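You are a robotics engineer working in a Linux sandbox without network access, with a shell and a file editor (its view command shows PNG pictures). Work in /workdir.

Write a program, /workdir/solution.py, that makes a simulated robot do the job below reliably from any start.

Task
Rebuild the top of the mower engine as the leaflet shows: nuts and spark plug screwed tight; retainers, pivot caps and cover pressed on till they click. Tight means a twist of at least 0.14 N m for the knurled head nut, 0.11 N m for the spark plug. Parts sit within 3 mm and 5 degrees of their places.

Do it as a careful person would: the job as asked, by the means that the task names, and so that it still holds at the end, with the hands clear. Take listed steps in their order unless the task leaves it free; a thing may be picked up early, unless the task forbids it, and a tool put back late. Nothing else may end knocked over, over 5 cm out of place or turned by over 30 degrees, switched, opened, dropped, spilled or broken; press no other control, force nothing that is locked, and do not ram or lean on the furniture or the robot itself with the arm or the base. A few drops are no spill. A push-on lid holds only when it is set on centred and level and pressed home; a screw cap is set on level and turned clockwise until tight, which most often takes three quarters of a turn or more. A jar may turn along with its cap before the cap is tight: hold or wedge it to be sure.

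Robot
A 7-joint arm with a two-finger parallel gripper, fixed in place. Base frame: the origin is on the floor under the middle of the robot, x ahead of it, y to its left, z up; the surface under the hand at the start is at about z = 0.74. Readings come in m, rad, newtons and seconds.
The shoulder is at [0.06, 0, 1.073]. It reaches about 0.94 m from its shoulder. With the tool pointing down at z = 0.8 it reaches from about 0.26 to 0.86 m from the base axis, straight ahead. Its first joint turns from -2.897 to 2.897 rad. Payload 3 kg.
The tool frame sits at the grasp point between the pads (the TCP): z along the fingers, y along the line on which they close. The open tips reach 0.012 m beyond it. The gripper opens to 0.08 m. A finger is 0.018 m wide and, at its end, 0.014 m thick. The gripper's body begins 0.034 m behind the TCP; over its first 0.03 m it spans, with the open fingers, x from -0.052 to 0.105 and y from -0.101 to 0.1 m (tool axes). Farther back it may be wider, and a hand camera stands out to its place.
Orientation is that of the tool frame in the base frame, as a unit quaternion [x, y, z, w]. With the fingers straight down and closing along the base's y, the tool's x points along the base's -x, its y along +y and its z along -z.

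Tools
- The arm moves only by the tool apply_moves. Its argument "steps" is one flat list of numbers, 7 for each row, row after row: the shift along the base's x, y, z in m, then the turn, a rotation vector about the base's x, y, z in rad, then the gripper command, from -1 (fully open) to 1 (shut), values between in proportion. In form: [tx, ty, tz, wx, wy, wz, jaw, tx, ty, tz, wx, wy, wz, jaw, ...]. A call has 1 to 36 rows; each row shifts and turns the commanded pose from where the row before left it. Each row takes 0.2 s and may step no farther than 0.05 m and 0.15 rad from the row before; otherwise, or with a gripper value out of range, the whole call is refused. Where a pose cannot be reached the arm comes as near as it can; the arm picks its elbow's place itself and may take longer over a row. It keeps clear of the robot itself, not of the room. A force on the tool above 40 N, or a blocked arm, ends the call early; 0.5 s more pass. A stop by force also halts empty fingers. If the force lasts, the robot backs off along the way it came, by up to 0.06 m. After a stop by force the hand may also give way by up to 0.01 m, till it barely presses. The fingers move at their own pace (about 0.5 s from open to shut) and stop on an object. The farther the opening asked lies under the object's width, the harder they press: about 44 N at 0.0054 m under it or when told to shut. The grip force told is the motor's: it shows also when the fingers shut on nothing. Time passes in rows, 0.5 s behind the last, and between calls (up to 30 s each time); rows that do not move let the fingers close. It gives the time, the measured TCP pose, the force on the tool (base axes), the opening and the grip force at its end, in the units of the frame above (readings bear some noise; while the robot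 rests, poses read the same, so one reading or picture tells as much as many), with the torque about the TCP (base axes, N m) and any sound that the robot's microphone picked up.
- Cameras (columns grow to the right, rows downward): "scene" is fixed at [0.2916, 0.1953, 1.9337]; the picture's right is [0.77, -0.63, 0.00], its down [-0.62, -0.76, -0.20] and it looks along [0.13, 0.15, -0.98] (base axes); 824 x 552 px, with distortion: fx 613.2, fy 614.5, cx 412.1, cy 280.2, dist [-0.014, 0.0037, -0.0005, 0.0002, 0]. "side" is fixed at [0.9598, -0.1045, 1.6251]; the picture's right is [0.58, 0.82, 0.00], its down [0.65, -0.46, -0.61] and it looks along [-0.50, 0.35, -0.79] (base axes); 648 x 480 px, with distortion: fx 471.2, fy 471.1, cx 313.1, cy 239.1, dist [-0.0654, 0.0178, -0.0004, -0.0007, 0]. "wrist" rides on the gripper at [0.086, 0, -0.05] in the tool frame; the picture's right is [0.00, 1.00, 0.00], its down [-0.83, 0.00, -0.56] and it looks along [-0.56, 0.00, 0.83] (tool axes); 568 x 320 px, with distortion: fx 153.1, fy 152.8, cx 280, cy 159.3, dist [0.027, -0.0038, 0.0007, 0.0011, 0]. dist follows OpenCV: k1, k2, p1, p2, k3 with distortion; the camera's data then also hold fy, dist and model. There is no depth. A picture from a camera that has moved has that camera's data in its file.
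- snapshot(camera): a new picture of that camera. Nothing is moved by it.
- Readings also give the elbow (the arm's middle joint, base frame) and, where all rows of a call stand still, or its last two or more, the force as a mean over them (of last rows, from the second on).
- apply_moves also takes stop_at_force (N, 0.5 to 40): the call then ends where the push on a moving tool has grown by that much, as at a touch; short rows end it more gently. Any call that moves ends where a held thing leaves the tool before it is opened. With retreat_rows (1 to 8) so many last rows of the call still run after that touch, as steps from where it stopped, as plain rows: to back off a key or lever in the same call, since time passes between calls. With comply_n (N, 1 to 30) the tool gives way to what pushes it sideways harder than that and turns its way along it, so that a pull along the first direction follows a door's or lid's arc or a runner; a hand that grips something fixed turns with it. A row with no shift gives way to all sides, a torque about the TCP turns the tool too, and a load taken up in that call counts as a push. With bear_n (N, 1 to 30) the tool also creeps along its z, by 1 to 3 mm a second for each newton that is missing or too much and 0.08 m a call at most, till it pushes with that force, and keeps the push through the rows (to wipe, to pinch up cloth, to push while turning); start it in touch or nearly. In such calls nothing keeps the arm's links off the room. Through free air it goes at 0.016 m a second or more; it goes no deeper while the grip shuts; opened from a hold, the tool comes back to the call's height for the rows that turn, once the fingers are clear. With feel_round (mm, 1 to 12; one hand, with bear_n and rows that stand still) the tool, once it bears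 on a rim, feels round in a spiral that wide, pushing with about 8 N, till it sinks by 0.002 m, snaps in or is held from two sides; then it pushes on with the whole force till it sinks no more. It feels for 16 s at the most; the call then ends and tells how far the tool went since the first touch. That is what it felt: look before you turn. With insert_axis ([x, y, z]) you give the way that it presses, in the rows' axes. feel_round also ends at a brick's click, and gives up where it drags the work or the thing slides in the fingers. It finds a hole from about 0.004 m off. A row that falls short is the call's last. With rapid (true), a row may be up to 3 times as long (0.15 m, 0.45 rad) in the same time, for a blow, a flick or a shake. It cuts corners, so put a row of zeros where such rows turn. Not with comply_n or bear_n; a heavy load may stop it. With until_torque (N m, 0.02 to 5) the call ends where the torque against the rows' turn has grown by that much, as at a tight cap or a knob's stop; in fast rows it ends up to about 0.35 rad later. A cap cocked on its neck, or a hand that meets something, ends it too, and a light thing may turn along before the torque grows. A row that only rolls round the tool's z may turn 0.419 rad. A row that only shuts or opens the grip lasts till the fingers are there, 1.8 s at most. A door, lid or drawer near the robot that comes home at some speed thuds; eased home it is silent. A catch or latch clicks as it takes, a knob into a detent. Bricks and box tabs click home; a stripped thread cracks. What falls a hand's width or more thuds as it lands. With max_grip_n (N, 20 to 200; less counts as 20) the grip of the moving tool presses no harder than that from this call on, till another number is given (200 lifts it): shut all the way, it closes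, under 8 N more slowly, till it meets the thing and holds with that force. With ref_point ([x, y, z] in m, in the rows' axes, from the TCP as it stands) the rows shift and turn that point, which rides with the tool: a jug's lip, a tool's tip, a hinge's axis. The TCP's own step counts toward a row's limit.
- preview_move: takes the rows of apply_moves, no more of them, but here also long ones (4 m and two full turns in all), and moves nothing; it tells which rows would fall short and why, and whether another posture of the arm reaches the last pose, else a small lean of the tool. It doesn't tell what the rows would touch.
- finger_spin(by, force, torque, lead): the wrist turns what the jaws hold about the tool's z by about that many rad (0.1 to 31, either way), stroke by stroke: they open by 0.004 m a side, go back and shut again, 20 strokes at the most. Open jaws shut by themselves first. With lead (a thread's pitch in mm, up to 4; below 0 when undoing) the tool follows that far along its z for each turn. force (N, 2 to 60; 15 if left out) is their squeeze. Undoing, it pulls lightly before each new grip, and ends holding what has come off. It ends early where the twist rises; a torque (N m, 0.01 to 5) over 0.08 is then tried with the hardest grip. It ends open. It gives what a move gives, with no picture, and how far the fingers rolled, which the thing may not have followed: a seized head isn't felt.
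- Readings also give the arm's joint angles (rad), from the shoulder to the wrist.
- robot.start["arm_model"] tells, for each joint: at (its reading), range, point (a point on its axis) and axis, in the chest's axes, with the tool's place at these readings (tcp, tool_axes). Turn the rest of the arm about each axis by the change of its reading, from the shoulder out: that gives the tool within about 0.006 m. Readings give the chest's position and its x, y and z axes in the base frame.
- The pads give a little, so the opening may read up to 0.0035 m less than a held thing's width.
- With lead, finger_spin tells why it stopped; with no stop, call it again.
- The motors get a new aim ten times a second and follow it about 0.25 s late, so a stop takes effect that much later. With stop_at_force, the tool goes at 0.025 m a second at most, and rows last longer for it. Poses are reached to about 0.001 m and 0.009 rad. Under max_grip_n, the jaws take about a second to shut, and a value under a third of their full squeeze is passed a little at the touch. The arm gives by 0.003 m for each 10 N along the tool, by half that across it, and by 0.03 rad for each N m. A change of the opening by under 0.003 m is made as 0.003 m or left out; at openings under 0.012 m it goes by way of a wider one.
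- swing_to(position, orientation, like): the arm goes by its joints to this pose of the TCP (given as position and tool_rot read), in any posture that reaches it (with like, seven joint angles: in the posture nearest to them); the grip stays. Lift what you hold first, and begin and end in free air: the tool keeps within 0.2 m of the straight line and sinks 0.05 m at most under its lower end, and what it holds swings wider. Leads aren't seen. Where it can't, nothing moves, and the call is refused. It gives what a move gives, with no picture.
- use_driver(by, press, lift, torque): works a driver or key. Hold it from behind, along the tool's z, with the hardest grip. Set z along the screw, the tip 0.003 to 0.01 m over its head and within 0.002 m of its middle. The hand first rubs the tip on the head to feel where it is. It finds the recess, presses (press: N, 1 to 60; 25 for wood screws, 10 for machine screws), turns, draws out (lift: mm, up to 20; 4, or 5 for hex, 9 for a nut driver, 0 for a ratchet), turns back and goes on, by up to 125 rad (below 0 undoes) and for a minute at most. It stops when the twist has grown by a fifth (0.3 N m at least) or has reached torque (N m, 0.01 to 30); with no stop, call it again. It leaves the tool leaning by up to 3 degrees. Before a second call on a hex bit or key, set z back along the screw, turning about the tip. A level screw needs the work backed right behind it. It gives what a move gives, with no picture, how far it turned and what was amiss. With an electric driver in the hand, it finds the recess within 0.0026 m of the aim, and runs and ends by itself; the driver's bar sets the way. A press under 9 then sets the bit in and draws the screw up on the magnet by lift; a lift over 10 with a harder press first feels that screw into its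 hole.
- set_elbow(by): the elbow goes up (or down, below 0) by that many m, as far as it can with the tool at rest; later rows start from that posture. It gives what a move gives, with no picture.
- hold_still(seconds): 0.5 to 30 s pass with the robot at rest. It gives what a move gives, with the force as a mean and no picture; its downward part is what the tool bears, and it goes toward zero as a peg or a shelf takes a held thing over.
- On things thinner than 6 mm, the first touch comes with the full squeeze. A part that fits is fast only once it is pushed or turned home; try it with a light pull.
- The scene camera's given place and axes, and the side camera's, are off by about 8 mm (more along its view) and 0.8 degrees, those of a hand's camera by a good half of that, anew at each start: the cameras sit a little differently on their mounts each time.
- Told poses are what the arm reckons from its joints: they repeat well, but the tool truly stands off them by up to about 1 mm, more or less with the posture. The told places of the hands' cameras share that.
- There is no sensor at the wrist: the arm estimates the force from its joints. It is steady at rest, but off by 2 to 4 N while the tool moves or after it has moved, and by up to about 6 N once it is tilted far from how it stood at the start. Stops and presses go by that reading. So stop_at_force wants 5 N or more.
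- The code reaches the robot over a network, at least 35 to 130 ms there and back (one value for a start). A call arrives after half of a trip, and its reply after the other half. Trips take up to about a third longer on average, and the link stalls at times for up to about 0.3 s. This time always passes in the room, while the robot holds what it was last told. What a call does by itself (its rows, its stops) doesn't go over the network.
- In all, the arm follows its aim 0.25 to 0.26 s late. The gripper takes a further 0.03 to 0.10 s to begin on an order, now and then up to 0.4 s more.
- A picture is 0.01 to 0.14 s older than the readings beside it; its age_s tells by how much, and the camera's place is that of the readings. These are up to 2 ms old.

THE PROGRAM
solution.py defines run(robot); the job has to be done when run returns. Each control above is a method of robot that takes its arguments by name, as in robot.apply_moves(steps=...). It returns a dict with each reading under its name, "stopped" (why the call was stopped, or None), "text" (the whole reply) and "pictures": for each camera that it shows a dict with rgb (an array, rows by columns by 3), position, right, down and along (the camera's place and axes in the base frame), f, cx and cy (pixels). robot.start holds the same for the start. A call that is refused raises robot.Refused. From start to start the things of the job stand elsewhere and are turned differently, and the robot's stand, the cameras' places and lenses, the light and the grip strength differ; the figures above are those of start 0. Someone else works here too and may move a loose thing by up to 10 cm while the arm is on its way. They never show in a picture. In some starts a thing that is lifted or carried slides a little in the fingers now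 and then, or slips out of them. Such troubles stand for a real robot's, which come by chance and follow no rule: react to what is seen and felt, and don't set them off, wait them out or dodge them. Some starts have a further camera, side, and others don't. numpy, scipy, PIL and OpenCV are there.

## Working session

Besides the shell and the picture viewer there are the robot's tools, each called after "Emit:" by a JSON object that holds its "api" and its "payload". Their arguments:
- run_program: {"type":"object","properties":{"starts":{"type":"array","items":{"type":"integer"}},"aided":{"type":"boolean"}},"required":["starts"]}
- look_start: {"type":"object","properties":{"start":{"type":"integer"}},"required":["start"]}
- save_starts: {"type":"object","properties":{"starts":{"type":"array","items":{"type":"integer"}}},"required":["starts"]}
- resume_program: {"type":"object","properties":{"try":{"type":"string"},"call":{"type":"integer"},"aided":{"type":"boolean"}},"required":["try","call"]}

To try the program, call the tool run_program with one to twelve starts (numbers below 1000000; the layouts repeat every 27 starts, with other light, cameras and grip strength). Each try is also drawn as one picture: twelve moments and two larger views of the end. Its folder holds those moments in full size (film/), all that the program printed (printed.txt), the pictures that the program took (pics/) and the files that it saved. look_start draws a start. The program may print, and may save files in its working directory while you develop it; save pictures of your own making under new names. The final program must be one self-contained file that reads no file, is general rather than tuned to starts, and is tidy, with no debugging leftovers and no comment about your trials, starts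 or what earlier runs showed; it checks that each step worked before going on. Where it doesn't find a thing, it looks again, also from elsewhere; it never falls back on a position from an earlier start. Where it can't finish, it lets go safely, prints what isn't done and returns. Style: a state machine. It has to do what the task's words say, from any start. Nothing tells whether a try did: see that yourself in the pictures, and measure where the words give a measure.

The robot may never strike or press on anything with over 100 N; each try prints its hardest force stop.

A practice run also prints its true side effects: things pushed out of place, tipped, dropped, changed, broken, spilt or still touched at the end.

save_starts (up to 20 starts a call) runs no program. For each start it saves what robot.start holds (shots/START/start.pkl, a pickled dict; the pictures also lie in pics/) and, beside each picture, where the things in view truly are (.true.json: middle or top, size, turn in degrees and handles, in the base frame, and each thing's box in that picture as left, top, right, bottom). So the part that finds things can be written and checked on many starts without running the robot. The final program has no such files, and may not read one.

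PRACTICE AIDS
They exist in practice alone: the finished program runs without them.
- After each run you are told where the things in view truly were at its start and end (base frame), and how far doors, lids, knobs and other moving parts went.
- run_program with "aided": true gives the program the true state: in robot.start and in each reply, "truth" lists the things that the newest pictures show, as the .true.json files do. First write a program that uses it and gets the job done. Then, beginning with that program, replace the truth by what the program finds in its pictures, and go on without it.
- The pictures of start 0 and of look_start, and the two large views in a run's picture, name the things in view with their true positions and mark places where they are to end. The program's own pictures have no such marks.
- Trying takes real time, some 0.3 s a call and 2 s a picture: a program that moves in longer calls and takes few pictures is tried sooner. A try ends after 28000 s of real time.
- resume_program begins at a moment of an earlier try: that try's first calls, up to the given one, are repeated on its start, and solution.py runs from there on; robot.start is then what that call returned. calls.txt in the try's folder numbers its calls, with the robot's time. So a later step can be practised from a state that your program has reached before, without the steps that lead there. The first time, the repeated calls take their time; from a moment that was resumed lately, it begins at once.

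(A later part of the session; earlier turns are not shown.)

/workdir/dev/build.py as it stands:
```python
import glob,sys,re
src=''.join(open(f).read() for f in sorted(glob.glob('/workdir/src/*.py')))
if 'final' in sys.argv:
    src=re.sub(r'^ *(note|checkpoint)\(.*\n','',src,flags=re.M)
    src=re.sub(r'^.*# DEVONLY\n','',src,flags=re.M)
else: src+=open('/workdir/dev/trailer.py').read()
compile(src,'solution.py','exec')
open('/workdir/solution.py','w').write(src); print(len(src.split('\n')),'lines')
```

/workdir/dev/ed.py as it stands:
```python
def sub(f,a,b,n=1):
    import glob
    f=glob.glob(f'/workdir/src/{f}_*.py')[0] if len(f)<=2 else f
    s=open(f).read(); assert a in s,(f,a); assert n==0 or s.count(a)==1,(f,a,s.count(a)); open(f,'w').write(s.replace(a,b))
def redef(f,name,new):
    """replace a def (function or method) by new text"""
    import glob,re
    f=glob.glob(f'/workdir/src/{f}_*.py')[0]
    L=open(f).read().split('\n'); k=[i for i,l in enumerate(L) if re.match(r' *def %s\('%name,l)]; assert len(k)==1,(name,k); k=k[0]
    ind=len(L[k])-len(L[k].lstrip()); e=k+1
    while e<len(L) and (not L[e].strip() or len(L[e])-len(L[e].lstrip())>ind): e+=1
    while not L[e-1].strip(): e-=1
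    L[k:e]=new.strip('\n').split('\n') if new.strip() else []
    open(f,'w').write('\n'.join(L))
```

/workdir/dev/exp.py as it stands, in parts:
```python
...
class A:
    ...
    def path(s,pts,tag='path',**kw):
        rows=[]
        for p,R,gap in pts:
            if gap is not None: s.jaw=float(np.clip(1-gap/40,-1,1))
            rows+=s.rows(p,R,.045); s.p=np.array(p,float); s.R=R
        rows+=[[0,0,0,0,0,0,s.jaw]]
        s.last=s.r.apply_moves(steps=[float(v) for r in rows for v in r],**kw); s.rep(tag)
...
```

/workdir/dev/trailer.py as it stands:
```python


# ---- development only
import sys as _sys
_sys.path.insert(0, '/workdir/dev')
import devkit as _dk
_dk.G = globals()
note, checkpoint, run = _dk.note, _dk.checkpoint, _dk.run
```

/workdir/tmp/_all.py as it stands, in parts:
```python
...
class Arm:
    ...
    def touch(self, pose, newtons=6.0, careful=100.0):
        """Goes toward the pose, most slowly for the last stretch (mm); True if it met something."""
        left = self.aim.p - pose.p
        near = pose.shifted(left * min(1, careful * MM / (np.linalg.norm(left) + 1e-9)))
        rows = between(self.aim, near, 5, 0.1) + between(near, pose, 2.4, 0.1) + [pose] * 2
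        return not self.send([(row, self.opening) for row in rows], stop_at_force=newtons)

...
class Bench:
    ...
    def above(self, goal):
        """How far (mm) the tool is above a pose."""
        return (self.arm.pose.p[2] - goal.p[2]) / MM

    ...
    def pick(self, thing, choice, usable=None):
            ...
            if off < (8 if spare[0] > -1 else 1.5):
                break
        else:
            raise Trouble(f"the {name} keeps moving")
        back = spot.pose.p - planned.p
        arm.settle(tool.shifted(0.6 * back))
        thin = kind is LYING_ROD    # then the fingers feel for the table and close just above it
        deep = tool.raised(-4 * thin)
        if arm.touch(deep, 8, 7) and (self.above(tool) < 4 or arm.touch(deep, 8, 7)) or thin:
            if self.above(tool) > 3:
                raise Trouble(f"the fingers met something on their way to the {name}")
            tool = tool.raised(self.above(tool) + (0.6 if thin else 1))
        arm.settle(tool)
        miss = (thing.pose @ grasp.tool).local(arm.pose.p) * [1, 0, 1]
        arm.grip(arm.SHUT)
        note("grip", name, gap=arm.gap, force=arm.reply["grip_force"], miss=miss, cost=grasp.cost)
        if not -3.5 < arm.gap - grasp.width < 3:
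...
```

```bash
cd /workdir && cat src/k_job.py src/ik_gasket.py
```

```text
# ------------------------------------------------------------------------------------------------
# The job
# ------------------------------------------------------------------------------------------------

class State(Enum):
    LOCATE = auto()     # find the block and calibrate the camera
    SURVEY = auto()     # find the loose parts
    PREPARE = auto()    # move parts that are in the way now or would be out of reach later
    FETCH = auto()      # take the part for the next step
    MOUNT = auto()      # put it in its place
    FASTEN = auto()     # screw it tight
    CHECK = auto()      # look whether it sits as it should
    RECOVER = auto()    # get clear after a step that did not work
    FINISH = auto()     # let go, get clear and tell what is not done
    DONE = auto()


class Job(Raker):
    detours = 0  # DEVONLY
    PATIENCE = 9        # troubles that are borne within one step

    def __init__(self, robot):
        super().__init__(robot)
        self.steps = list(STEPS)
        self.troubles = self.detours = 0
        self.state = State.LOCATE

    def run(self):
        while self.state is not State.DONE:
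            checkpoint(self)
            try:
                self.state = getattr(self, "on_" + self.state.name.lower())()
            except (Trouble, ValueError, LookupError) as trouble:
                print(f"Trouble: {trouble}.")
                note("TROUBLE", trouble, "" if isinstance(trouble, Trouble) else __import__("traceback").format_exc()[-900:])
                self.troubles += 1
                self.state = State.RECOVER if self.troubles <= self.PATIENCE else State.FINISH

    def on_locate(self):
        self.locate_block()
        return State.SURVEY

    def on_survey(self):
        self.survey()
        return State.PREPARE

    def on_prepare(self):
        if self.steps[0].kind is GASKET:
            self.make_room_for_gasket()
        elif self.steps[0].kind is HEAD:
            self.return_stand()
            self.kept_free = []
            self.clear_corners()
        elif self.steps[0].kind is PLUG:
            self.measure_head()
        return State.FETCH

    def on_fetch(self):
        step = self.steps[0]
        parts = [thing for thing in self.loose if thing.kind.proper is step.kind]
        if not parts:
            raise Trouble(f"no {step.kind.name} is in sight")
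        if step.kind is GASKET:
            self.take_gasket(parts[0])
            return State.MOUNT
        for part in parts:
            if part.kind is step.kind and self.pick(part, mounting_grasps(step.kind), self.usable(step)):
                return State.MOUNT
        self.detours += 1
        if self.detours > self.PATIENCE:
            raise Trouble(f"there is no way to take the {step.kind.name} to its place")
        if not (parts[0].kind.righted and self.tip_up(parts[0])):
            self.relocate(parts[0])
        return State.FETCH

    def on_mount(self):
        self.mount(self.steps[0])
        return State.FASTEN

    def on_fasten(self):
        self.fasten(self.steps[0])
        return State.CHECK

    def on_check(self):
        step = self.steps[0]
        if not self.inspect(step):
            self.mounted.pop()
            self.fast = False
            raise Trouble(f"the {step.kind.name} is not in its place")
        if not self.fast:
            return State.FASTEN
        self.steps.pop(0)
        self.troubles, self.detours, self.fast = 0, 0, False
        return State.PREPARE if self.steps else State.FINISH

    def on_recover(self):
        step, self.care = self.steps[0], 6.0
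        lost = self.get_clear()
        if self.deck is None:
            return State.LOCATE
        if lost and lost.kind is step.kind and apart(lost.pose.p, self.base(step)(*step.place)) < 10:
            self.mounted.append(Thing(lost.kind, Pose(self.base(step)(*step.place), lost.pose.level().R)))
        elif lost:
            lost.pose = Pose.flat(*lost.patch.p[:2], self.level, lost.patch.yaw) @ lost.kind.rest
            self.loose.append(lost)
            self.search(lost)
        elif self.load:
            again = self.load.kind is step.kind and self.troubles % 3 and self.usable(step)(self.grasp)
            if again or self.load.kind is GASKET:
                return State.MOUNT
            self.set_aside()
        if len(self.mounted) + len(self.steps) > len(STEPS):
            return State.CHECK
        return State.PREPARE if self.knows_all and self.troubles % 3 else State.SURVEY

    def on_finish(self):
        arm = self.arm
        with suppress(Trouble):
            if self.steps and self.get_clear() is None and self.load and self.load.kind is not GASKET:
                self.put_down(lambda there: True)
        with suppress(Trouble):
            if self.load:
                arm.touch(arm.aim.raised((self.level - arm.aim.p[2]) / MM), 6, 0)
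                self.let_go(arm.gap + 12)
            self.rise()
        print("Not done: " + ", ".join(step.kind.name for step in self.steps) + "."
              if self.steps else "The engine's top is rebuilt.")
        return State.DONE

    def make_room_for_gasket(self):
        """Clears what would be in the way of the scoop, and brings the stand within reach."""
        (gasket,), (stand,) = self.all_of(GASKET), self.all_of(STAND)
        self.slants = [slant for slant in SLANTS if self.plan_mount(STEPS[0], scooped(slant), 1.5)]
        way, hold, slant = self.plan_scoop(stand)
        self.kept_free = self.scoop_room(stand, way, hold, slant)
        for thing in [thing for thing in self.loose if thing is not gasket and self.in_the_way(thing.solids)]:
            self.relocate(thing)
        if way:
            if not self.measure_gasket(gasket, stand):
                raise Trouble("the gasket has been moved")
            way[0] = stand.pose
            self.stand_moves.append((way, hold))
            self.slide_stand(way, hold)
            gasket.pose = stand.pose.moved(y=20)

    def clear_corners(self):
        """Moves the parts that could not be reached any more once the head is on."""
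        ahead = [Thing(HEAD, self.deck.raised(HEAD_TOP)), Thing(PLUG, self.deck.moved(0, PLUG_Y, HEAD_TOP - 12))]
        planner = Planner(self.chain, self.level, self.fixed + ahead)
        for thing in [thing for thing in self.loose if thing.kind not in (HEAD, ROD)]:
            if not self.plan_pick(thing, plain_grasps(thing.kind), planner=planner):
                self.relocate(thing)

    def relocate(self, thing, waiting=()):
        """Moves a thing to a place from which it can be mounted, and first what is in its way."""
        note("relocate", thing.kind.name, at=self.deck.local(thing.pose.p))
        if not self.pick(thing, plain_grasps(thing.kind)):
            self.search(thing)
            if not (self.pick_cornered(thing, waiting, 6.0) or self.pick_cornered(thing, waiting, 2.5)
                    or self.rake(thing) and self.pick_cornered(thing, waiting, 6.0)):
                raise Trouble(f"the {thing.kind.name} cannot be reached")
        self.rise()
        self.care = 6.0
        self.set_aside()

    def pick_cornered(self, thing, waiting, care):
        """Picks a thing up by any hold, after moving the loose things that keep the hand from it."""
        choice, self.care = plain_grasps(thing.kind), care
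        if self.pick(thing, choice + self.planner.makeshift_grasps(thing)):
            return True
        others = [other for other in self.loose if other.kind is not ROD and other not in (thing, *waiting)]
        planner = Planner(self.chain, self.level, [one for one in self.things if one not in others], care)
        choice += planner.makeshift_grasps(thing)
        plan, self.care = self.plan_pick(thing, choice, planner=planner), 6.0
        if plan is None:
            return False
        grasp, spot = plan
        kept_free = self.kept_free
        self.kept_free = kept_free + self.sweep(between(spot.pose, thing.pose @ grasp.tool, 12, 0.1), grasp.opening)
        for other in [other for other in others if self.in_the_way(other.solids)]:
            self.relocate(other, (thing, *waiting))
        self.kept_free, self.care = kept_free, care
        return self.pick(thing, choice)

    def set_aside(self):
        """Puts the load down at a place from which it can be mounted."""
        kind = self.load.kind
        step = next(step for step in self.steps if step.kind is kind.proper)
        holds = tipping_grasps(kind) if kind.righted else list(filter(self.usable(step), mounting_grasps(kind)))
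        self.put_down(lambda there: not holds or self.plan_pick(there, holds))


def run(robot):
    Job(robot).run()
# ------------------------------------------------------------------------------------------------
# Taking the gasket. It is wider than the jaws and lies on two rails, so it is tipped up with one
# finger, its far edge caught behind the far rail, until it can be pinched by its faces.
# ------------------------------------------------------------------------------------------------

SCOOP = 52 * DEG        # how steeply the fingers point down when they scoop
SLANTS = np.array([0, 15]) * DEG
CLEAR = -34.5           # the shift on its stand at which the gasket can be tipped up
RAIL_GAP = 56.0         # of the fingers when they come at a rail, one of them pushing the gasket


def scooping(stand, lean, slant, gap=80.0):
    """The tool that has the gasket's near edge on its lower pad when the gasket leans this much.

    slant swings the wrist toward the robot.
    """
    R = (stand.R @ turn([np.sin(lean), 0, np.cos(lean)], slant) @ turn([0, 1, 0], SCOOP - 90 * DEG)
         @ pointing(90 * DEG))
    edge = stand(30 - 119 * np.cos(lean), 10 - 8 * np.sign(slant), 119 * np.sin(lean) - 8.3)
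    pad = [9 * np.sign(slant), -np.sign(R[2, 1]) * gap / 2, 0]
    return Pose(edge - R @ pad * MM, R)


def scoop_path(stand, slant):
    """The way of the open hand down beside the gasket, under its edge and up."""
    path = [scooping(stand, lean * DEG, slant) for lean in (6.7, *range(8, 54, 2))]
    beside = path[0].shifted(stand.R @ [-22, 0, 1.6] * MM)
    return [beside.raised(45), beside] + path


def scooped(slant):
    """The gasket as it comes to lie in the hand."""
    leaning = at(30, 0, -8.3, turn([0, 1, 0], SCOOP)) @ at(-59, 0, 0.75)
    return Thing(GASKET, scooping(at(), SCOOP, slant, 0).inverse() @ leaning)


def slide_path(way, hold, lead=28):
    """The way of the hand down before the stand, onto a rail's end and on with the stand."""
    before = way[0].moved(y=-lead) @ hold
    return [before.raised(50), before] + [pose @ hold for pose in way]


class Scooper(Bench):
    def __init__(self, robot):
        super().__init__(robot)
        self.slants = SLANTS    # those from which the gasket can be mounted
        self.scenes = [self.arm.overview()]     # pictures of the room's camera
        self.stand_moves = []   # (way, hold) for each time that the stand has been slid

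    def start_of(self, path, gap, planner=None):
        """The Spot from which the hand can run along a path at the gasket's stand, or None.

        With a planner of its own it is asked ahead of time, and leaves the arm some reach to spare.
        """
        bend, planner = (0.9, planner) if planner else (0.68, self.planner)
        but = self.all_of(GASKET) + self.all_of(STAND)
        return planner.first(path[:1], gap, suits=lambda pose, joints: joints[3] > bend and planner.passes(
            pose, joints, path[1:], gap, but) is not None)

    def plan_scoop(self, stand):
        """(way, hold, slant): how to slide the stand, if at all, so that the scoop can be made."""
        planner = Planner(self.chain, self.level, self.fixed)
        solids = solids_of(thing for thing in self.fixed if thing is not stand)
        for slant in self.slants:
            if self.start_of(scoop_path(stand.pose, slant), 80, planner):
                return [], None, slant
        for slant, angle, pull, aside in itertools.product(self.slants, range(0, 100, 20), (50, 90), (0, 30, -30)):
            there = stand.pose.moved(aside, -pull)
            way = [stand.pose] + [there.spun(a * DEG, there(0, 10)) for a in range(0, angle + 1, 10)]
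            rim = np.array([pose.points(slab(-60, 60, -40, 91, -10, 0, 10)) for pose in way[1:]])
            if room(solids, rim, np.zeros(1)).min() < 8 or not self.start_of(scoop_path(way[-1], slant), 80, planner):
                continue
            for x, pitch in itertools.product((-35, 35), (0, 12)):
                hold = at(x, -38, -11.3, pointing(90 * DEG, pitch * DEG)) @ at(z=-12)
                if self.start_of(slide_path(way, hold), RAIL_GAP, planner):
                    return way, hold, slant
        raise Trouble("the gasket cannot be scooped up")

    def scoop_room(self, stand, way, hold, slant):
        """(centres, radii) of balls that cover what the hand, the arm and the gasket will sweep."""
        sweeps = self.sweep(scoop_path((way or [stand.pose])[-1], slant), 80)
        if way:
            rim = lattice(np.linspace(-55, 55, 5), np.linspace(-45, 85, 6), (-8,), 12)
            sweeps += [(np.array([pose.points(rim[:, :3]) for pose in way]), rim[:, 3]),
                       *self.sweep(slide_path(way, hold), RAIL_GAP)]
        return sweeps

    def slide_stand(self, way, hold, lead=28):
        """Takes the stand by the near end of a rail and slides it over the table."""
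        arm, (stand,) = self.arm, self.all_of(STAND)
        path = slide_path(way, hold, lead)
        spot = self.start_of(path, RAIL_GAP)
        if spot is None:
            raise Trouble("there is no room to slide the gasket's stand")
        self.travel(spot, RAIL_GAP)
        arm.settle(path[1].raised(16))
        if arm.touch(path[1], 8, 5) or arm.touch(way[0].moved(y=2) @ hold, 10):
            raise Trouble("the fingers met something on their way to the gasket's stand")
        arm.glide(path[2])
        arm.grip(arm.SHUT)
        note("rail", gap=arm.gap)
        if not 6 < arm.gap < 13:
            raise Trouble("the fingers did not close on the stand's rail")
        if not arm.follow(path[3:], 8):
            raise Trouble("the gasket's stand met something")
        stand.pose = way[-1]
        arm.grip(24)
        arm.glide(way[-1].moved(y=-5) @ hold, way[-1].moved(y=-5, z=50) @ hold, step=15)

    def return_stand(self):
        while self.stand_moves:
            way, hold = self.stand_moves.pop()
            self.slide_stand([self.all_of(STAND)[0].pose] + way[-2::-1], at(y=10) @ hold, 0)

    def measure_gasket(self, gasket, stand):
        """Looks how the gasket lies on its stand, and where that stands."""
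        azimuth = self.chain.azimuth(stand.pose.p)
        view = self.view_from(
            [Pose(stand.pose(-15, 10, 85), pointing(stand.pose.yaw + 90 * DEG))]
            + [Pose(stand.pose(-15, 10, 95) - back * MM * heading(azimuth), pointing(azimuth)) for back in (0, 30, 60)])
        if view is None:
            raise Trouble("the gasket is out of reach")
        if stand.pose is gasket.pose:
            seen = self.sight(gasket)
            if not seen:
                self.search(gasket)
            stand.pose = gasket.pose
            return seen
        for thing, freedom in ((gasket, FREE), (stand, FLAT)):
            level = Pose.flat(*thing.pose.p[:2], stand.pose.p[2], thing.pose.yaw)
            poses = [level.moved(x, y, 0, yaw * DEG) for x in np.arange(-21, 22, 1.5)
                     for y in np.arange(-12, 13, 2) for yaw in range(-9, 10, 3)]
            rows = thing.kind.drawing(thing.pose.local(view.camera.p))
            found = fit([view], thing.kind.drawing, poses[np.argmax(contrast(view, poses, rows, thing.kind.colour))], freedom)
            note("measure", thing.kind.name, match=found.match, seen=found.seen, at=thing.pose.local(found.pose.p), turn=rotvec(thing.pose.R.T @ found.pose.R) / DEG)
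            if found.match > 0.5:
                thing.pose = found.pose
            elif thing is gasket:
                self.search(gasket)
                return False
            view = view.without(gasket.solids)
            view.paint(view.open, gasket.pose.points(ring(0, 0, 0, 31.5)), 1.0)
        return True

    def shift_gasket(self, gasket, stand):
        """Works the gasket along its stand till its far edge is just clear of the far rail."""
        for _ in range(8):
            if self.measure_gasket(gasket, stand):
                askew = min(40 * abs(wrap(gasket.pose.yaw - stand.pose.yaw)), 2)
                left = np.array([CLEAR - askew, 0, 0]) - stand.pose.local(gasket.pose.p) * [1, 1, 0]
                note("offset", left=left, yaw=wrap(gasket.pose.yaw - stand.pose.yaw) / DEG)
                if -3 < left[0] < 3.5 - askew and abs(left[1]) < 7:
                    return
                if left[0] < 3.5 - askew or not self.push_gasket(gasket, stand, left):
                    self.drag_gasket(gasket, stand, left)
        raise Trouble("the gasket does not slide on its stand")

    def drag_gasket(self, gasket, stand, left):
        """Strokes the gasket with the finger tips; it follows them part of the way."""
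        arm, stroke = self.arm, stand.pose.R @ (1.2 * left * min(1, 42 / np.linalg.norm(left))) * MM
        for yaw in (90, 60, 120, 30, 150, 0, 180):
            end = Pose(stand.pose(-30, 10, 12), pointing(stand.pose.yaw + yaw * DEG))
            start = end.shifted(-stroke)
            spot = self.start_of([start.raised(30), start, end], arm.SHUT)
            if spot:
                break
        else:
            raise Trouble("the gasket is out of reach")
        self.travel(spot, arm.SHUT)
        arm.settle(start.raised(9))
        if not arm.touch(start.raised(-4), 5):
            raise Trouble("the fingers did not find the gasket")
        note("gasket touch", above=self.above(end))
        arm.follow([arm.aim.raised(-0.8), end.raised(self.above(end) - 0.8)], 3)
        gasket.pose = gasket.pose.shifted(0.7 * stroke)
        arm.glide(arm.aim.raised(15))

    def push_gasket(self, gasket, stand, left):
        """Pushes the gasket back by its near edge with the side of a finger, if that can be reached."""
        arm = self.arm
        end = Pose(stand.pose(CLEAR - 60 - 14.5, 10 - left[1], -2), pointing(stand.pose.yaw + 90 * DEG))
        start = end.shifted(stand.pose.R @ [-left[0] - 8, 0, 0] * MM)
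        spot = self.start_of([start.raised(40), start, end], arm.SHUT)
        if spot is None:
            return False
        self.travel(spot, arm.SHUT)
        arm.settle(start.raised(8))
        if arm.touch(start, 6):
            end = end.raised(self.above(end) + 0.5)
        arm.glide(end, step=4)
        gasket.pose = gasket.pose.shifted(stand.pose.R @ [left[0], 0, 0] * MM)
        arm.glide(arm.aim.shifted(stand.pose.R @ [-5, 0, 0] * MM), start.raised(40))
        return True

    def take_gasket(self, gasket):
        arm, (stand,) = self.arm, self.all_of(STAND)
        self.shift_gasket(gasket, stand)
        middle = stand.pose.moved(0, stand.pose.local(gasket.pose.p)[1])
        for slant in self.slants:
            path = scoop_path(middle, slant)
            spot = self.start_of(path, 80)
            if spot:
                break
        else:
            raise Trouble("there is no room to scoop the gasket up")
        self.travel(spot, 80)
        arm.settle(path[1], 10)
        if arm.touch(path[2], 7) or not arm.send([(pose, 80.0) for pose in path[3:] + path[-1:]]):
            raise Trouble("the finger did not get under the gasket")
        view = arm.look()
        found = max((fit([view], gasket_drawing, middle @ at(x, 0, -8.3, turn([0, 1, 0], lean * DEG)) @ at(-60, 0, 1.5),
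                         FREE, (5, 4, 3, 2, 1.5, 1.5)) for x, lean in ((30, 53), (33, 52), (36, 51), (39, 49), (42, 48), (46, 47))),
                    key=lambda found: found.match)
        seen = arm.pose.inverse() @ found.pose
        note("leaning", slant=slant / DEG, match=found.match, seen=found.seen, edge=seen(-60, 10) / MM, turn=rotvec(middle.R.T @ found.pose.R) / DEG, foot=middle.local(found.pose(60, 10)))
        if found.match < 0.5:
            arm.send([(pose, 80.0) for pose in path[:0:-1]])
            raise Trouble("the gasket did not tip up")
        inward = unit(seen.R[:, 0] * [1, 0, 1])
        deeper = np.clip(seen(-60, 10) @ inward + 1 * MM, 0, 14 * MM) * inward
        arm.send([(scooping(middle, SCOOP, slant, gap) @ Pose(deeper), gap) for gap in range(72, 0, -8)])
        arm.grip(arm.SHUT)
        note("pinch", gap=arm.gap)
        if arm.gap < 0.15:
            raise Trouble("the fingers did not close on the gasket")
        straighten = turn(np.cross(seen.R[:, 2], [0, np.sign(seen.R[1, 2]), 0]), 1)
        pose = Pose(seen(-60, 10) * [1, 0, 1] - deeper, straighten @ seen.R).moved(60, -10, 0.75)
        note("held", tcp=pose.local(np.zeros(3)))
        self.loose.remove(gasket)
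        self.hold(GASKET, Grasp(pose.inverse(), pose.inverse(), 1.5, 10), pose)
        arm.glide(arm.aim.raised(40), step=10)
        self.scenes = [*self.scenes, arm.overview()]

    def measure_held_gasket(self):
        """The hand's camera sees the held gasket edge on, so the room's camera measures it."""
        view, hand = self.arm.overview(), self.arm.pose
        aimed = max((aim_at_deck(scene, self.deck) for scene in self.scenes), key=lambda found: found.match)
        view.mount, pose = aimed.mount, hand @ self.load.pose
        poses = [pose.moved(x, y).spun(angle * DEG, hand.p) for x in np.arange(-4.5, 10, 1.5)
                 for y in np.arange(-4.5, 5, 1.5) for angle in range(-12, 13)]
        rows = gasket_drawing(pose.local(view.camera.p))
        found = fit([view], gasket_drawing, poses[np.argmax(contrast(view, poses, rows, GASKET.colour))],
                    (0.003, 0.003, 0.0003, 0, 0, 0.03), (2, 1.5, 1.5))
        note("held gasket", aimed=aimed.match, match=found.match, at=pose.local(found.pose.p), turn=wrap(found.pose.yaw - pose.yaw) / DEG, steep=unit(view.camera.p - pose.p)[2])
        if aimed.match > 0.65 and found.match > 0.65 and unit(view.camera.p - pose.p)[2] > 0.45:
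            self.load.pose = hand.inverse() @ found.pose
```

```bash
cd /workdir && cat src/g_arm.py src/h_plan.py
```

```text
# ------------------------------------------------------------------------------------------------
# Moving
# ------------------------------------------------------------------------------------------------

def between(a, b, step, angle):
    """Evenly spaced poses from a (left out) to b, at most step (mm) and angle apart."""
    shift, twist = b.p - a.p, rotvec(b.R @ a.R.T)
    count = int(np.ceil(max(np.linalg.norm(shift) / (step * MM), np.linalg.norm(twist) / angle, 1e-6)))
    return [Pose(a.p + shift * k / count, turn(twist, k / count) @ a.R) for k in range(1, count + 1)]


class Arm:
    """The robot's controls in terms of poses and millimetres, and its latest readings."""

    SHUT = 0.0

    def __init__(self, robot):
        self.robot = robot
        self.chain = Chain(robot.start)
        self.mount = np.zeros(6)
        self.read(robot.start)
        self.aim, self.aim_known = self.pose, False
        self.opening = min(self.gap, 80.0) if robot.start["grip_force"] < 3 else self.SHUT
        self.eye = self.pose.inverse() @ View(robot.snapshot(camera="wrist")["pictures"]["wrist"]).told

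    def read(self, reply):
        self.reply, self.chain.effort = reply, 0
        self.pose = Pose(reply["position"], Rotation.from_quat(reply["tool_rot"]).as_matrix())
        self.joints = np.array(reply["joint angles"])
        self.gap = reply["finger_gap"] / MM
        self.force = np.array(reply.get("mean force", reply["ft_force"]))
        self.twist = reply["wrist_torque"][2]
        self.stopped = reply["stopped"] or any("out of reach" in name for name in reply)
        self.stalled = "torque grew" in str(self.stopped)
        self.dropped = "left the tool" in str(self.stopped)
        self.snapped = any(word in str(reply.get("heard", "")) for word in ("snap", "click"))

    def send(self, stops, **options):
        """Runs one row for each (pose, opening); False if the robot stopped short."""
        for first in range(0, len(stops), 36):
            steps = []
            for pose, opening in stops[first:first + 36]:
                steps += [*(pose.p - self.aim.p), *rotvec(pose.R @ self.aim.R.T), 1 - opening / 40]
                self.aim, self.opening = pose, opening
            try:
                self.read(self.robot.apply_moves(steps=[float(v) for v in steps], **options))
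            except self.robot.Refused as refusal:
                self.aim, self.aim_known = self.pose, False
                raise Trouble(f"a move was refused ({refusal})") from refusal
            if self.stopped or "bear_n" in options:
                self.aim, self.aim_known = self.pose, False
            if self.stopped:
                return False
        return True

    def follow(self, poses, step=40.0, **options):
        """Goes along straight lines through the poses; False if the robot stopped short."""
        rows = [self.aim]
        for pose in poses:
            rows += between(rows[-1], pose, step, 0.14) + [pose]
        return self.send([(pose, self.opening) for pose in rows[1:] + rows[-1:]], **options)

    def glide(self, *poses, step=40.0):
        """Goes through free air."""
        if not self.follow(poses, step):
            raise Trouble("the arm was stopped on its way")
        self.learn()

    def learn(self):
        """Learns from the readings of a free tool where the commanded pose stands."""
        shift, twist = self.pose.p - self.aim.p, rotvec(self.pose.R @ self.aim.R.T)
        if np.linalg.norm(shift) > 20 * MM:
            self.aim = self.pose
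            raise Trouble("the arm fell short of its goal")
        gain = 0.4 if self.aim_known and np.linalg.norm(shift) < 2 * MM else 1.0
        self.aim = Pose(self.aim.p + gain * shift, turn(twist, gain) @ self.aim.R)
        self.aim_known = True

    def settle(self, pose, step=40.0):
        """Glides to the pose and corrects what is left."""
        for _ in range(3):
            self.glide(pose, step=step)
            if (np.linalg.norm(self.pose.p - pose.p) < 0.55 * MM
                    and np.linalg.norm(rotvec(self.pose.R @ pose.R.T)) < 0.009):
                break

    def touch(self, pose, newtons=6.0, careful=100.0):
        """Goes toward the pose, most slowly for the last stretch (mm); True if it met something."""
        left = self.aim.p - pose.p
        near = pose.shifted(left * min(1, careful * MM / (np.linalg.norm(left) + 1e-9)))
        rows = between(self.aim, near, 5, 0.1) + between(near, pose, 2.4, 0.1) + [pose] * 2
        return not self.send([(row, self.opening) for row in rows], stop_at_force=newtons)

    def press(self, newtons, rows=10, **options):
        """Bears on the work along the fingers; True if it was heard to click home."""
        self.send([(self.aim, self.opening)] * rows, bear_n=newtons, **options)
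        return self.snapped

    def rolls(self, start, angle, opening):
        """Rows that turn an upright tool about its own axis and let it come to rest."""
        count = int(abs(angle) / 0.4) + 1
        return [(start.spun(angle * min(k, count) / count), opening) for k in range(1, count + 2)]

    def centred(self, pose):
        """The pose, shifted toward where the fixed thing between the jaws has drawn the tool."""
        across = self.pose.R[:, 1] * [1, 1, 0]
        return pose.shifted(across * (across @ (self.pose.p - pose.p)) / 2)

    def swing(self, pose, joints):
        """Goes to the pose by the joints; False if the robot finds no way."""
        try:
            self.read(self.robot.swing_to(
                position=pose.p.tolist(), orientation=Rotation.from_matrix(pose.R).as_quat().tolist(),
                like=joints.tolist()))
        except self.robot.Refused:
            return False
        self.aim, self.aim_known = self.pose, False
        if self.stopped:
            raise Trouble("a swing was stopped")
        return True

    def grip(self, opening, **options):
        self.send([(self.aim, float(np.clip(opening, 0, 80)))], **options)

    def look(self):
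        picture = self.robot.snapshot(camera="wrist")["pictures"]["wrist"]
        return View(picture, self.mount, self.pose, self.gap)

    def overview(self):
        return View(self.robot.snapshot(camera="scene")["pictures"]["scene"])

    def viewpoint(self, target, yaw, pitch, distance):
        """The tool pose that has the target in the middle of the picture, distance (mm) away."""
        R = pointing(yaw, pitch)
        return Pose(target - R @ self.eye(0, 0, distance), R)


# ------------------------------------------------------------------------------------------------
# Grasps
# ------------------------------------------------------------------------------------------------

@dataclass(eq=False)
class Grasp:
    tool: Pose          # the tool in the thing's frame before the jaws close ...
    held: Pose          # ... and after they have pulled the thing straight
    width: float
    opening: float
    cost: float = 0.0


@dataclass
class Seat:
    """A place where the jaws can close on a thing, in the frame of its patch on the table."""
    width: float
    tips: float         # height of the finger tips, and the highest that still gives a hold
    highest: float
    yaws: tuple
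    ys: tuple = (0,)
    spare: float = 9.0
    skew: float = 0.0   # degrees by which the closing jaws may turn the thing
    cost: float = 0.0
    floor: float = 0.0  # height of what lies under the finger tips

    def grasp(self, kind, y, yaw, pitch, skew=0.0, roll=0.0, aside=0.0, spare=None, along=None):
        opening = min(self.width / np.cos(skew) + 18 * abs(np.tan(skew)) + (spare or self.spare), 80)
        along = np.clip(pitch / (6 * DEG), -3.5, 3.5) if along is None else along
        height = max(self.tips, self.floor + 2 + (9 - along * np.sign(pitch)) * np.sin(abs(pitch))
                     + (opening / 2 + 14 + abs(aside)) * np.sin(abs(roll)))
        if height + self.width / 2 * np.sin(abs(roll)) > self.highest:
            return None
        frame = kind.rest.inverse() @ at(0, y, height)
        held = frame @ at(R=pointing(yaw, pitch)) @ at(-along, 0, -12)
        tool = (frame @ at(R=pointing(yaw + skew, pitch) @ turn([1, 0, 0], roll))
                @ at(-along, aside, -12))
        return Grasp(tool, held, self.width, opening,
                     self.cost + (abs(pitch) / 2 + abs(skew) / 3 + abs(roll)) / DEG + abs(y - self.ys[0]) / 3)


ANY_YAW, ACROSS, ALONG = tuple(range(0, 360, 15)), (90, 270), (0, 180)
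SEATS = {
    HEAD: [Seat(59, 35.5, 40, ACROSS, (1,), 15, floor=33.7)],
    COVER: [Seat(66.4, 38, 45, ACROSS, (0,), 14), Seat(18, 58, 63, ANY_YAW, (0,), 14, 8, 10, 55)],
    ROCKER: [Seat(16, 2, 7, ACROSS, (0, -12, 12, -23, 23), skew=40),
             Seat(66, 2, 7, ALONG, spare=14, skew=14, cost=10)],
    PLUG: [Seat(13, 3, 8.5, ACROSS, (-10, -20, -30, 33), 11, 35, 10), Seat(23, 3, 8.5, ACROSS, (12,), 9, 30, 10),
           Seat(70, 3, 8.5, ALONG, spare=10, cost=30)],
    ROD: [Seat(6, ROD_LENGTH - 14, ROD_LENGTH, ACROSS, spare=14),
          Seat(6, ROD_LENGTH - 14, ROD_LENGTH, ANY_YAW, spare=14, cost=15)],
    LYING_ROD: [Seat(6, 1.8, 5, ACROSS, (0, -25, 25, -50, 50), 14, 25, floor=-0.2)],
    NUT: [Seat(18, 6, 13, ANY_YAW, spare=10)],
    SPRING: [Seat(20, 11, 14, ANY_YAW)],
    RETAINER: [Seat(20, 2, 5.8, ANY_YAW)],
    CAP: [Seat(14.6, 7.5, 12, ANY_YAW)],
}
SEATS |= {kind: [Seat(2 * kind.half[0], 3, 8, ANY_YAW if kind.round else ACROSS, spare=12, skew=10),
                 Seat(2 * kind.half[-1], 3, 8, ALONG, spare=12, skew=10, cost=10)] for kind in FALLEN}


def plain_grasps(kind, seats=None, pitches=(0, -10, 10, -20, 18, -30, -40)):
    grasps = [seat.grasp(kind, y, yaw * DEG, pitch * DEG) for seat in seats or SEATS[kind]
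              for y in seat.ys for yaw in seat.yaws for pitch in pitches]
    return [grasp for grasp in grasps if grasp]


def mounting_grasps(kind):
    """The holds from which a thing can be put in its place."""
    if kind is PLUG:
        tools = [PLUG.rest.inverse() @ at(0, -13, 16.5, pointing(-90 * DEG, -pitch * DEG)) for pitch in (35, 42, 28)]
        return [Grasp(tool, tool, 13, 24, 7 * k) for k, tool in enumerate(tools)]
    if kind is ROD:
        return plain_grasps(kind)
    return plain_grasps(kind, [replace(SEATS[kind][0], ys=SEATS[kind][0].ys[:1])], (0,))


def tipping_grasps(kind):
    """The holds from which a fallen thing can be tipped so far that it falls into its next rest."""
    if kind is LYING_ROD:
        seat, = SEATS[kind]
        holds = [seat.grasp(kind, y, 90 * DEG, pitch * DEG, along=0) for y in (-48, -35) for pitch in (0, 10, 18)]
        ends = [kind.rest.inverse().moved(yaw=yaw) @ kind.rest for yaw in (0, np.pi)]
        return [replace(hold, tool=end @ hold.tool, cost=3 * k) for k, hold in enumerate(holds) if hold for end in ends]
    held = kind.righted.rest.inverse() @ at(0, 0, 18, pointing(270 * DEG, 25 * DEG))
    width, ahead = 2 * kind.half[0], 4 if kind.proper.round and not kind.round else 2
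    yaws = ANY_YAW if kind.round else ACROSS if kind.righted.righted else (270,)
    return [Grasp(kind.rest.inverse() @ at(z=16.5).moved(yaw=yaw * DEG) @ at(ahead, R=pointing(0, pitch * DEG)),
                  held, width, min(width + 12, 80), pitch + 42) for yaw in yaws for pitch in (-42, -37)]


def makeshift_grasp(kind, genes):
    """A skewed, leant and lopsided hold from nine numbers between 0 and 1; None if it is no hold."""
    seat = SEATS[kind][int(genes[0] * len(SEATS[kind]))]
    pitch, skew, roll, aside, spare, along = 2 * genes[3:9] - 1
    spare = 5.5 + abs(spare) * (seat.spare - 5.5)
    yaw = 360 * genes[2] if kind.round else seat.yaws[int(genes[2] * len(seat.yaws))]
    return seat.grasp(kind, seat.ys[int(genes[1] * len(seat.ys))], yaw * DEG, (40 * pitch - 12) * DEG,
                      skew * seat.skew * DEG, roll * 16 * DEG * (kind not in (HEAD, COVER)),
                      aside * (spare / 2 - 1.5), spare, 4 * along)


def load_balls(thing):
    """Balls that cover a thing, in the frame in which its pose is given."""
    points = []
    for low, high, radius in thing.kind.boxes:
        ticks = [np.unique(np.linspace(a, b, int((b - a) / 16) + 2)) for a, b in zip(low, high)]
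        points.append(lattice(*ticks, 0)[:, :3])
        points += [ring(*corner, radius, 6) for corner in lattice(*[t[[0, -1]] for t in ticks[:2]], ticks[2], 0)[:, :3]]
    points = np.unique(np.vstack(points), axis=0)
    return np.c_[thing.pose.points(points) / MM, np.full(len(points), 4.0)]


# ------------------------------------------------------------------------------------------------
# Planning
# ------------------------------------------------------------------------------------------------

@dataclass
class Spot:
    """A tool pose with its posture, and the way from there up to where the arm can swing freely."""
    pose: Pose
    joints: np.ndarray
    way: list
    top_joints: np.ndarray


class Planner:
    """Knows where everything stands and finds ways for the arm that keep clear of it."""

    HOVER = 50.0
    MOST_TWIST = 1.25   # of the upper arm, in a posture that is chosen freely
    SWIVELS = (0.0, 0.45, -0.45, 0.8, -0.8)

    def __init__(self, chain, table, things, care=6.0):
        self.chain, self.table, self.things = chain, table, things
        self.care = care    # the room that the hand's body is given; the arm gets twice as much
        foot = Pose(np.r_[chain.shoulder[:2], table])
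        self.body = [Solid(foot, *upright(100, -100, 220)), Solid(foot, *upright(130, 220, 420))]

    def rate(self, poses, gap, but=(), load=None, seed=None, swivel=None):
        """The room (mm) to spare at each tool pose, below 0 if there is none, and the postures."""
        solids = solids_of(thing for thing in self.things if thing not in but)
        balls = np.array([hand_balls(one, self.care) for one in np.atleast_1d(gap)])
        if load is not None:
            balls = np.concatenate([balls, load_balls(load)[None]], 1)
        radii = balls[0, :, 3]
        centres = (np.array([pose.p for pose in poses])[:, None]
                   + balls[..., :3] @ np.array([pose.R.T for pose in poses]) * MM)
        spare = room(solids + self.body, centres, radii)
        spare[((centres[..., 2] - self.table) / MM - radii).min(1) < -0.5] = -99
        q, some = np.zeros((len(poses), 7)), np.flatnonzero(spare > -10)
        if len(some):
            seed = None if seed is None else np.broadcast_to(seed, q.shape)[some]
            swivel = None if swivel is None else np.broadcast_to(swivel, len(q))[some]
            q[some], good = self.chain.solve([poses[k] for k in some], swivel, seed)
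            good &= abs(q[some, 2]) < (self.MOST_TWIST if seed is None else np.pi)
            centres, radii = self.chain.arm_balls(q[some])
            radii = radii + 2 * self.care
            good &= ((centres[..., 2] - self.table) / MM - radii).min(1) > 0
            spare[some] = np.where(good, np.minimum(spare[some], room(solids, centres, radii)), -99)
        return spare, q

    def passes(self, start, joints, poses, gap, but=(), load=None, margin=0.0):
        """The posture at the end of straight lines through the poses, or None if they are barred."""
        path = [start]
        for pose in poses:
            path += between(path[-1], pose, 12, 0.1)
        rolls = np.cumsum([0] + [rotvec(a.R.T @ b.R)[2] for a, b in zip(path, path[1:])])
        spare, q = self.rate(path, gap, but, load, joints + np.outer(rolls, np.eye(7)[6]))
        smooth = abs(np.diff(q, axis=0)).max() < 0.5
        least = min(max(spare[0], -8) - 0.5, max(spare[-1] - 0.5, 0), margin)
        return q[-1] if smooth and spare[1:].min() >= least else None

    def way_up(self, pose, joints, gap, load=None):
        """A Spot for the pose, or None if there is no way from it up above everything."""
        balls = np.vstack([hand_balls(gap, self.care)] + ([] if load is None else [load_balls(load)]))
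        azimuth, radius = self.chain.azimuth(pose.p), self.chain.radius(pose.p)
        lean = rotvec(pose.R @ pointing(bearing(pose.R)).T)
        tops = []
        for aside, wanted, upright_share in itertools.product(
                (0, 0.25, -0.25), (np.clip(radius, 0.38, 0.7), 0.62, 0.48), (0, 1)):
            R = turn(UP, aside) @ turn(lean, -upright_share) @ pose.R
            height = self.table + (320 - ((balls[:, :3] @ R[2]) - balls[:, 3]).min()) * MM
            tops.append(Pose(np.r_[self.chain.shoulder[:2], max(height, pose.p[2])]
                             + wanted * heading(azimuth + aside), R))
        spare, _ = self.rate(tops, gap, (), load, joints)
        tops = [top for top, free in zip(tops, spare) if free > 0][:8]
        for shift in (0 * UP, 50 * UP, -50 * pose.R[:, 2], 120 * UP, -120 * pose.R[:, 2], 220 * UP):
            first = pose.shifted(shift * MM)
            halfway = self.passes(pose, joints, [first], gap, (), load)
            for top in tops if halfway is not None else ():
                end = self.passes(first, halfway, [top], gap, (), load)
                if end is not None and abs(end[2]) < max(1.4, abs(joints[2]) + 0.2):
                    return Spot(pose, joints, [first, top], end)
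        return None

    def first(self, poses, gap, load=None, suits=None):
        """The Spot of the first of the tool poses that has room and whose posture suits, or None."""
        for swivel in self.SWIVELS:
            spare, q = self.rate(poses, gap, (), load, swivel=swivel)
            for k in np.flatnonzero(spare >= 0)[:24]:
                spot = (suits is None or suits(poses[k], q[k])) and self.way_up(poses[k], q[k], gap, load)
                if spot:
                    return spot
        return None

    def grasps(self, thing, choice, but=()):
        """(grasp, posture) for those of the grasps that have room, the most promising first."""
        for swivel in self.SWIVELS:
            spare, q = self.rate([thing.pose @ grasp.tool for grasp in choice],
                                 [grasp.opening for grasp in choice], (thing, *but), swivel=swivel)
            cost = ([grasp.cost for grasp in choice] + 10 * np.maximum(abs(q[:, 6]) - 2.2, 0)
                    + 30 * np.maximum(1.0 - q[:, 3], 0) + 70 * np.maximum(q[:, 3] - 2.65, 0)
                    + 40 * np.maximum(0.3 - abs(q[:, 5]), 0) - 12 / self.care * np.minimum(spare, 8))
            yield from [(choice[k], q[k]) for k in np.argsort(cost) if spare[k] >= 0][:10 if swivel else 20]

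    def makeshift_grasps(self, thing):
        """Holds for a thing in a tight corner, bred from random ones for the room that they leave."""
        dice, bred = np.random.default_rng(0), []
        brood = dice.random((3000, 10))
        for spread in (0.12, 0.1, 0.07, 0.05, 0.04, 0.03, 0.02, 0):
            grasps = [makeshift_grasp(thing.kind, genes) for genes in brood]
            brood, grasps = brood[[bool(grasp) for grasp in grasps]], list(filter(None, grasps))
            swivels = np.take(self.SWIVELS, np.int32(brood[:, 9] * len(self.SWIVELS)))
            spare, q = self.rate([thing.pose @ grasp.tool for grasp in grasps],
                                 [grasp.opening for grasp in grasps], (thing,), swivel=swivels)
            merit = np.minimum(spare, 5) - [0.03 * grasp.cost for grasp in grasps] - 10 * np.maximum(0.8 - q[:, 3], 0)
            best = np.argsort(-merit)[:40]
            bred += [grasps[k] for k in best if spare[k] >= 0]
            brood = np.clip(brood[np.tile(best, 12)] + spread * dice.normal(size=(480, 10)), 0, 0.999)
            note("bred", thing.kind.name, spare=spare[best[0]], q4=q[best[0], 3], swivel=swivels[best[0]], n=len(bred)) if not spread else None
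        return bred

    def approach(self, thing, grasp, joints, load=None):
        """The Spot from which the tool goes straight to the grasp and comes back, or None."""
        tool = thing.pose @ grasp.tool
        inward = -heading(self.chain.azimuth(tool.p))
        for back in (-tool.R[:, 2], UP, unit(UP + 0.5 * inward), unit(UP - 0.5 * inward)):
            hover = tool.shifted(back * self.HOVER * MM)
            there = self.passes(tool, joints, [hover], grasp.opening, (thing,))
            if there is not None:
                spot = self.way_up(hover, there, grasp.opening, load)
                if spot:
                    return spot
        return None
```

```bash
cd /workdir && rm -f tmp/hook.py && ls runs | grep -E '^05[56]' | tr '\n' ' ' && python - <<'E'
import sys; sys.path.insert(0,'/workdir/dev')
from ed import *
sub('i','''        if arm.touch(deep, 8, 7) and (self.above(tool) < 4 or arm.touch(deep, 8, 7)) or thin:''','''        if arm.touch(deep, 8, 7 + 12 * thin) and (self.above(tool) < 4 or arm.touch(deep, 8, 7)) or thin:''')
E
python dev/build.py && cp -r src tmp/src_061
```

```text
055_start15 055_start16 055_start17 055_start18 055_start19 055_start20 055_start21 055_start22 055_start23 055_start24 055_start25 055_start4 056_start16 056_start17 056_start23 056_start25 056_start26 056_start54 056_start55 056_start56 056_start60 056_start61 056_start62 056_start72 2849 lines
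```

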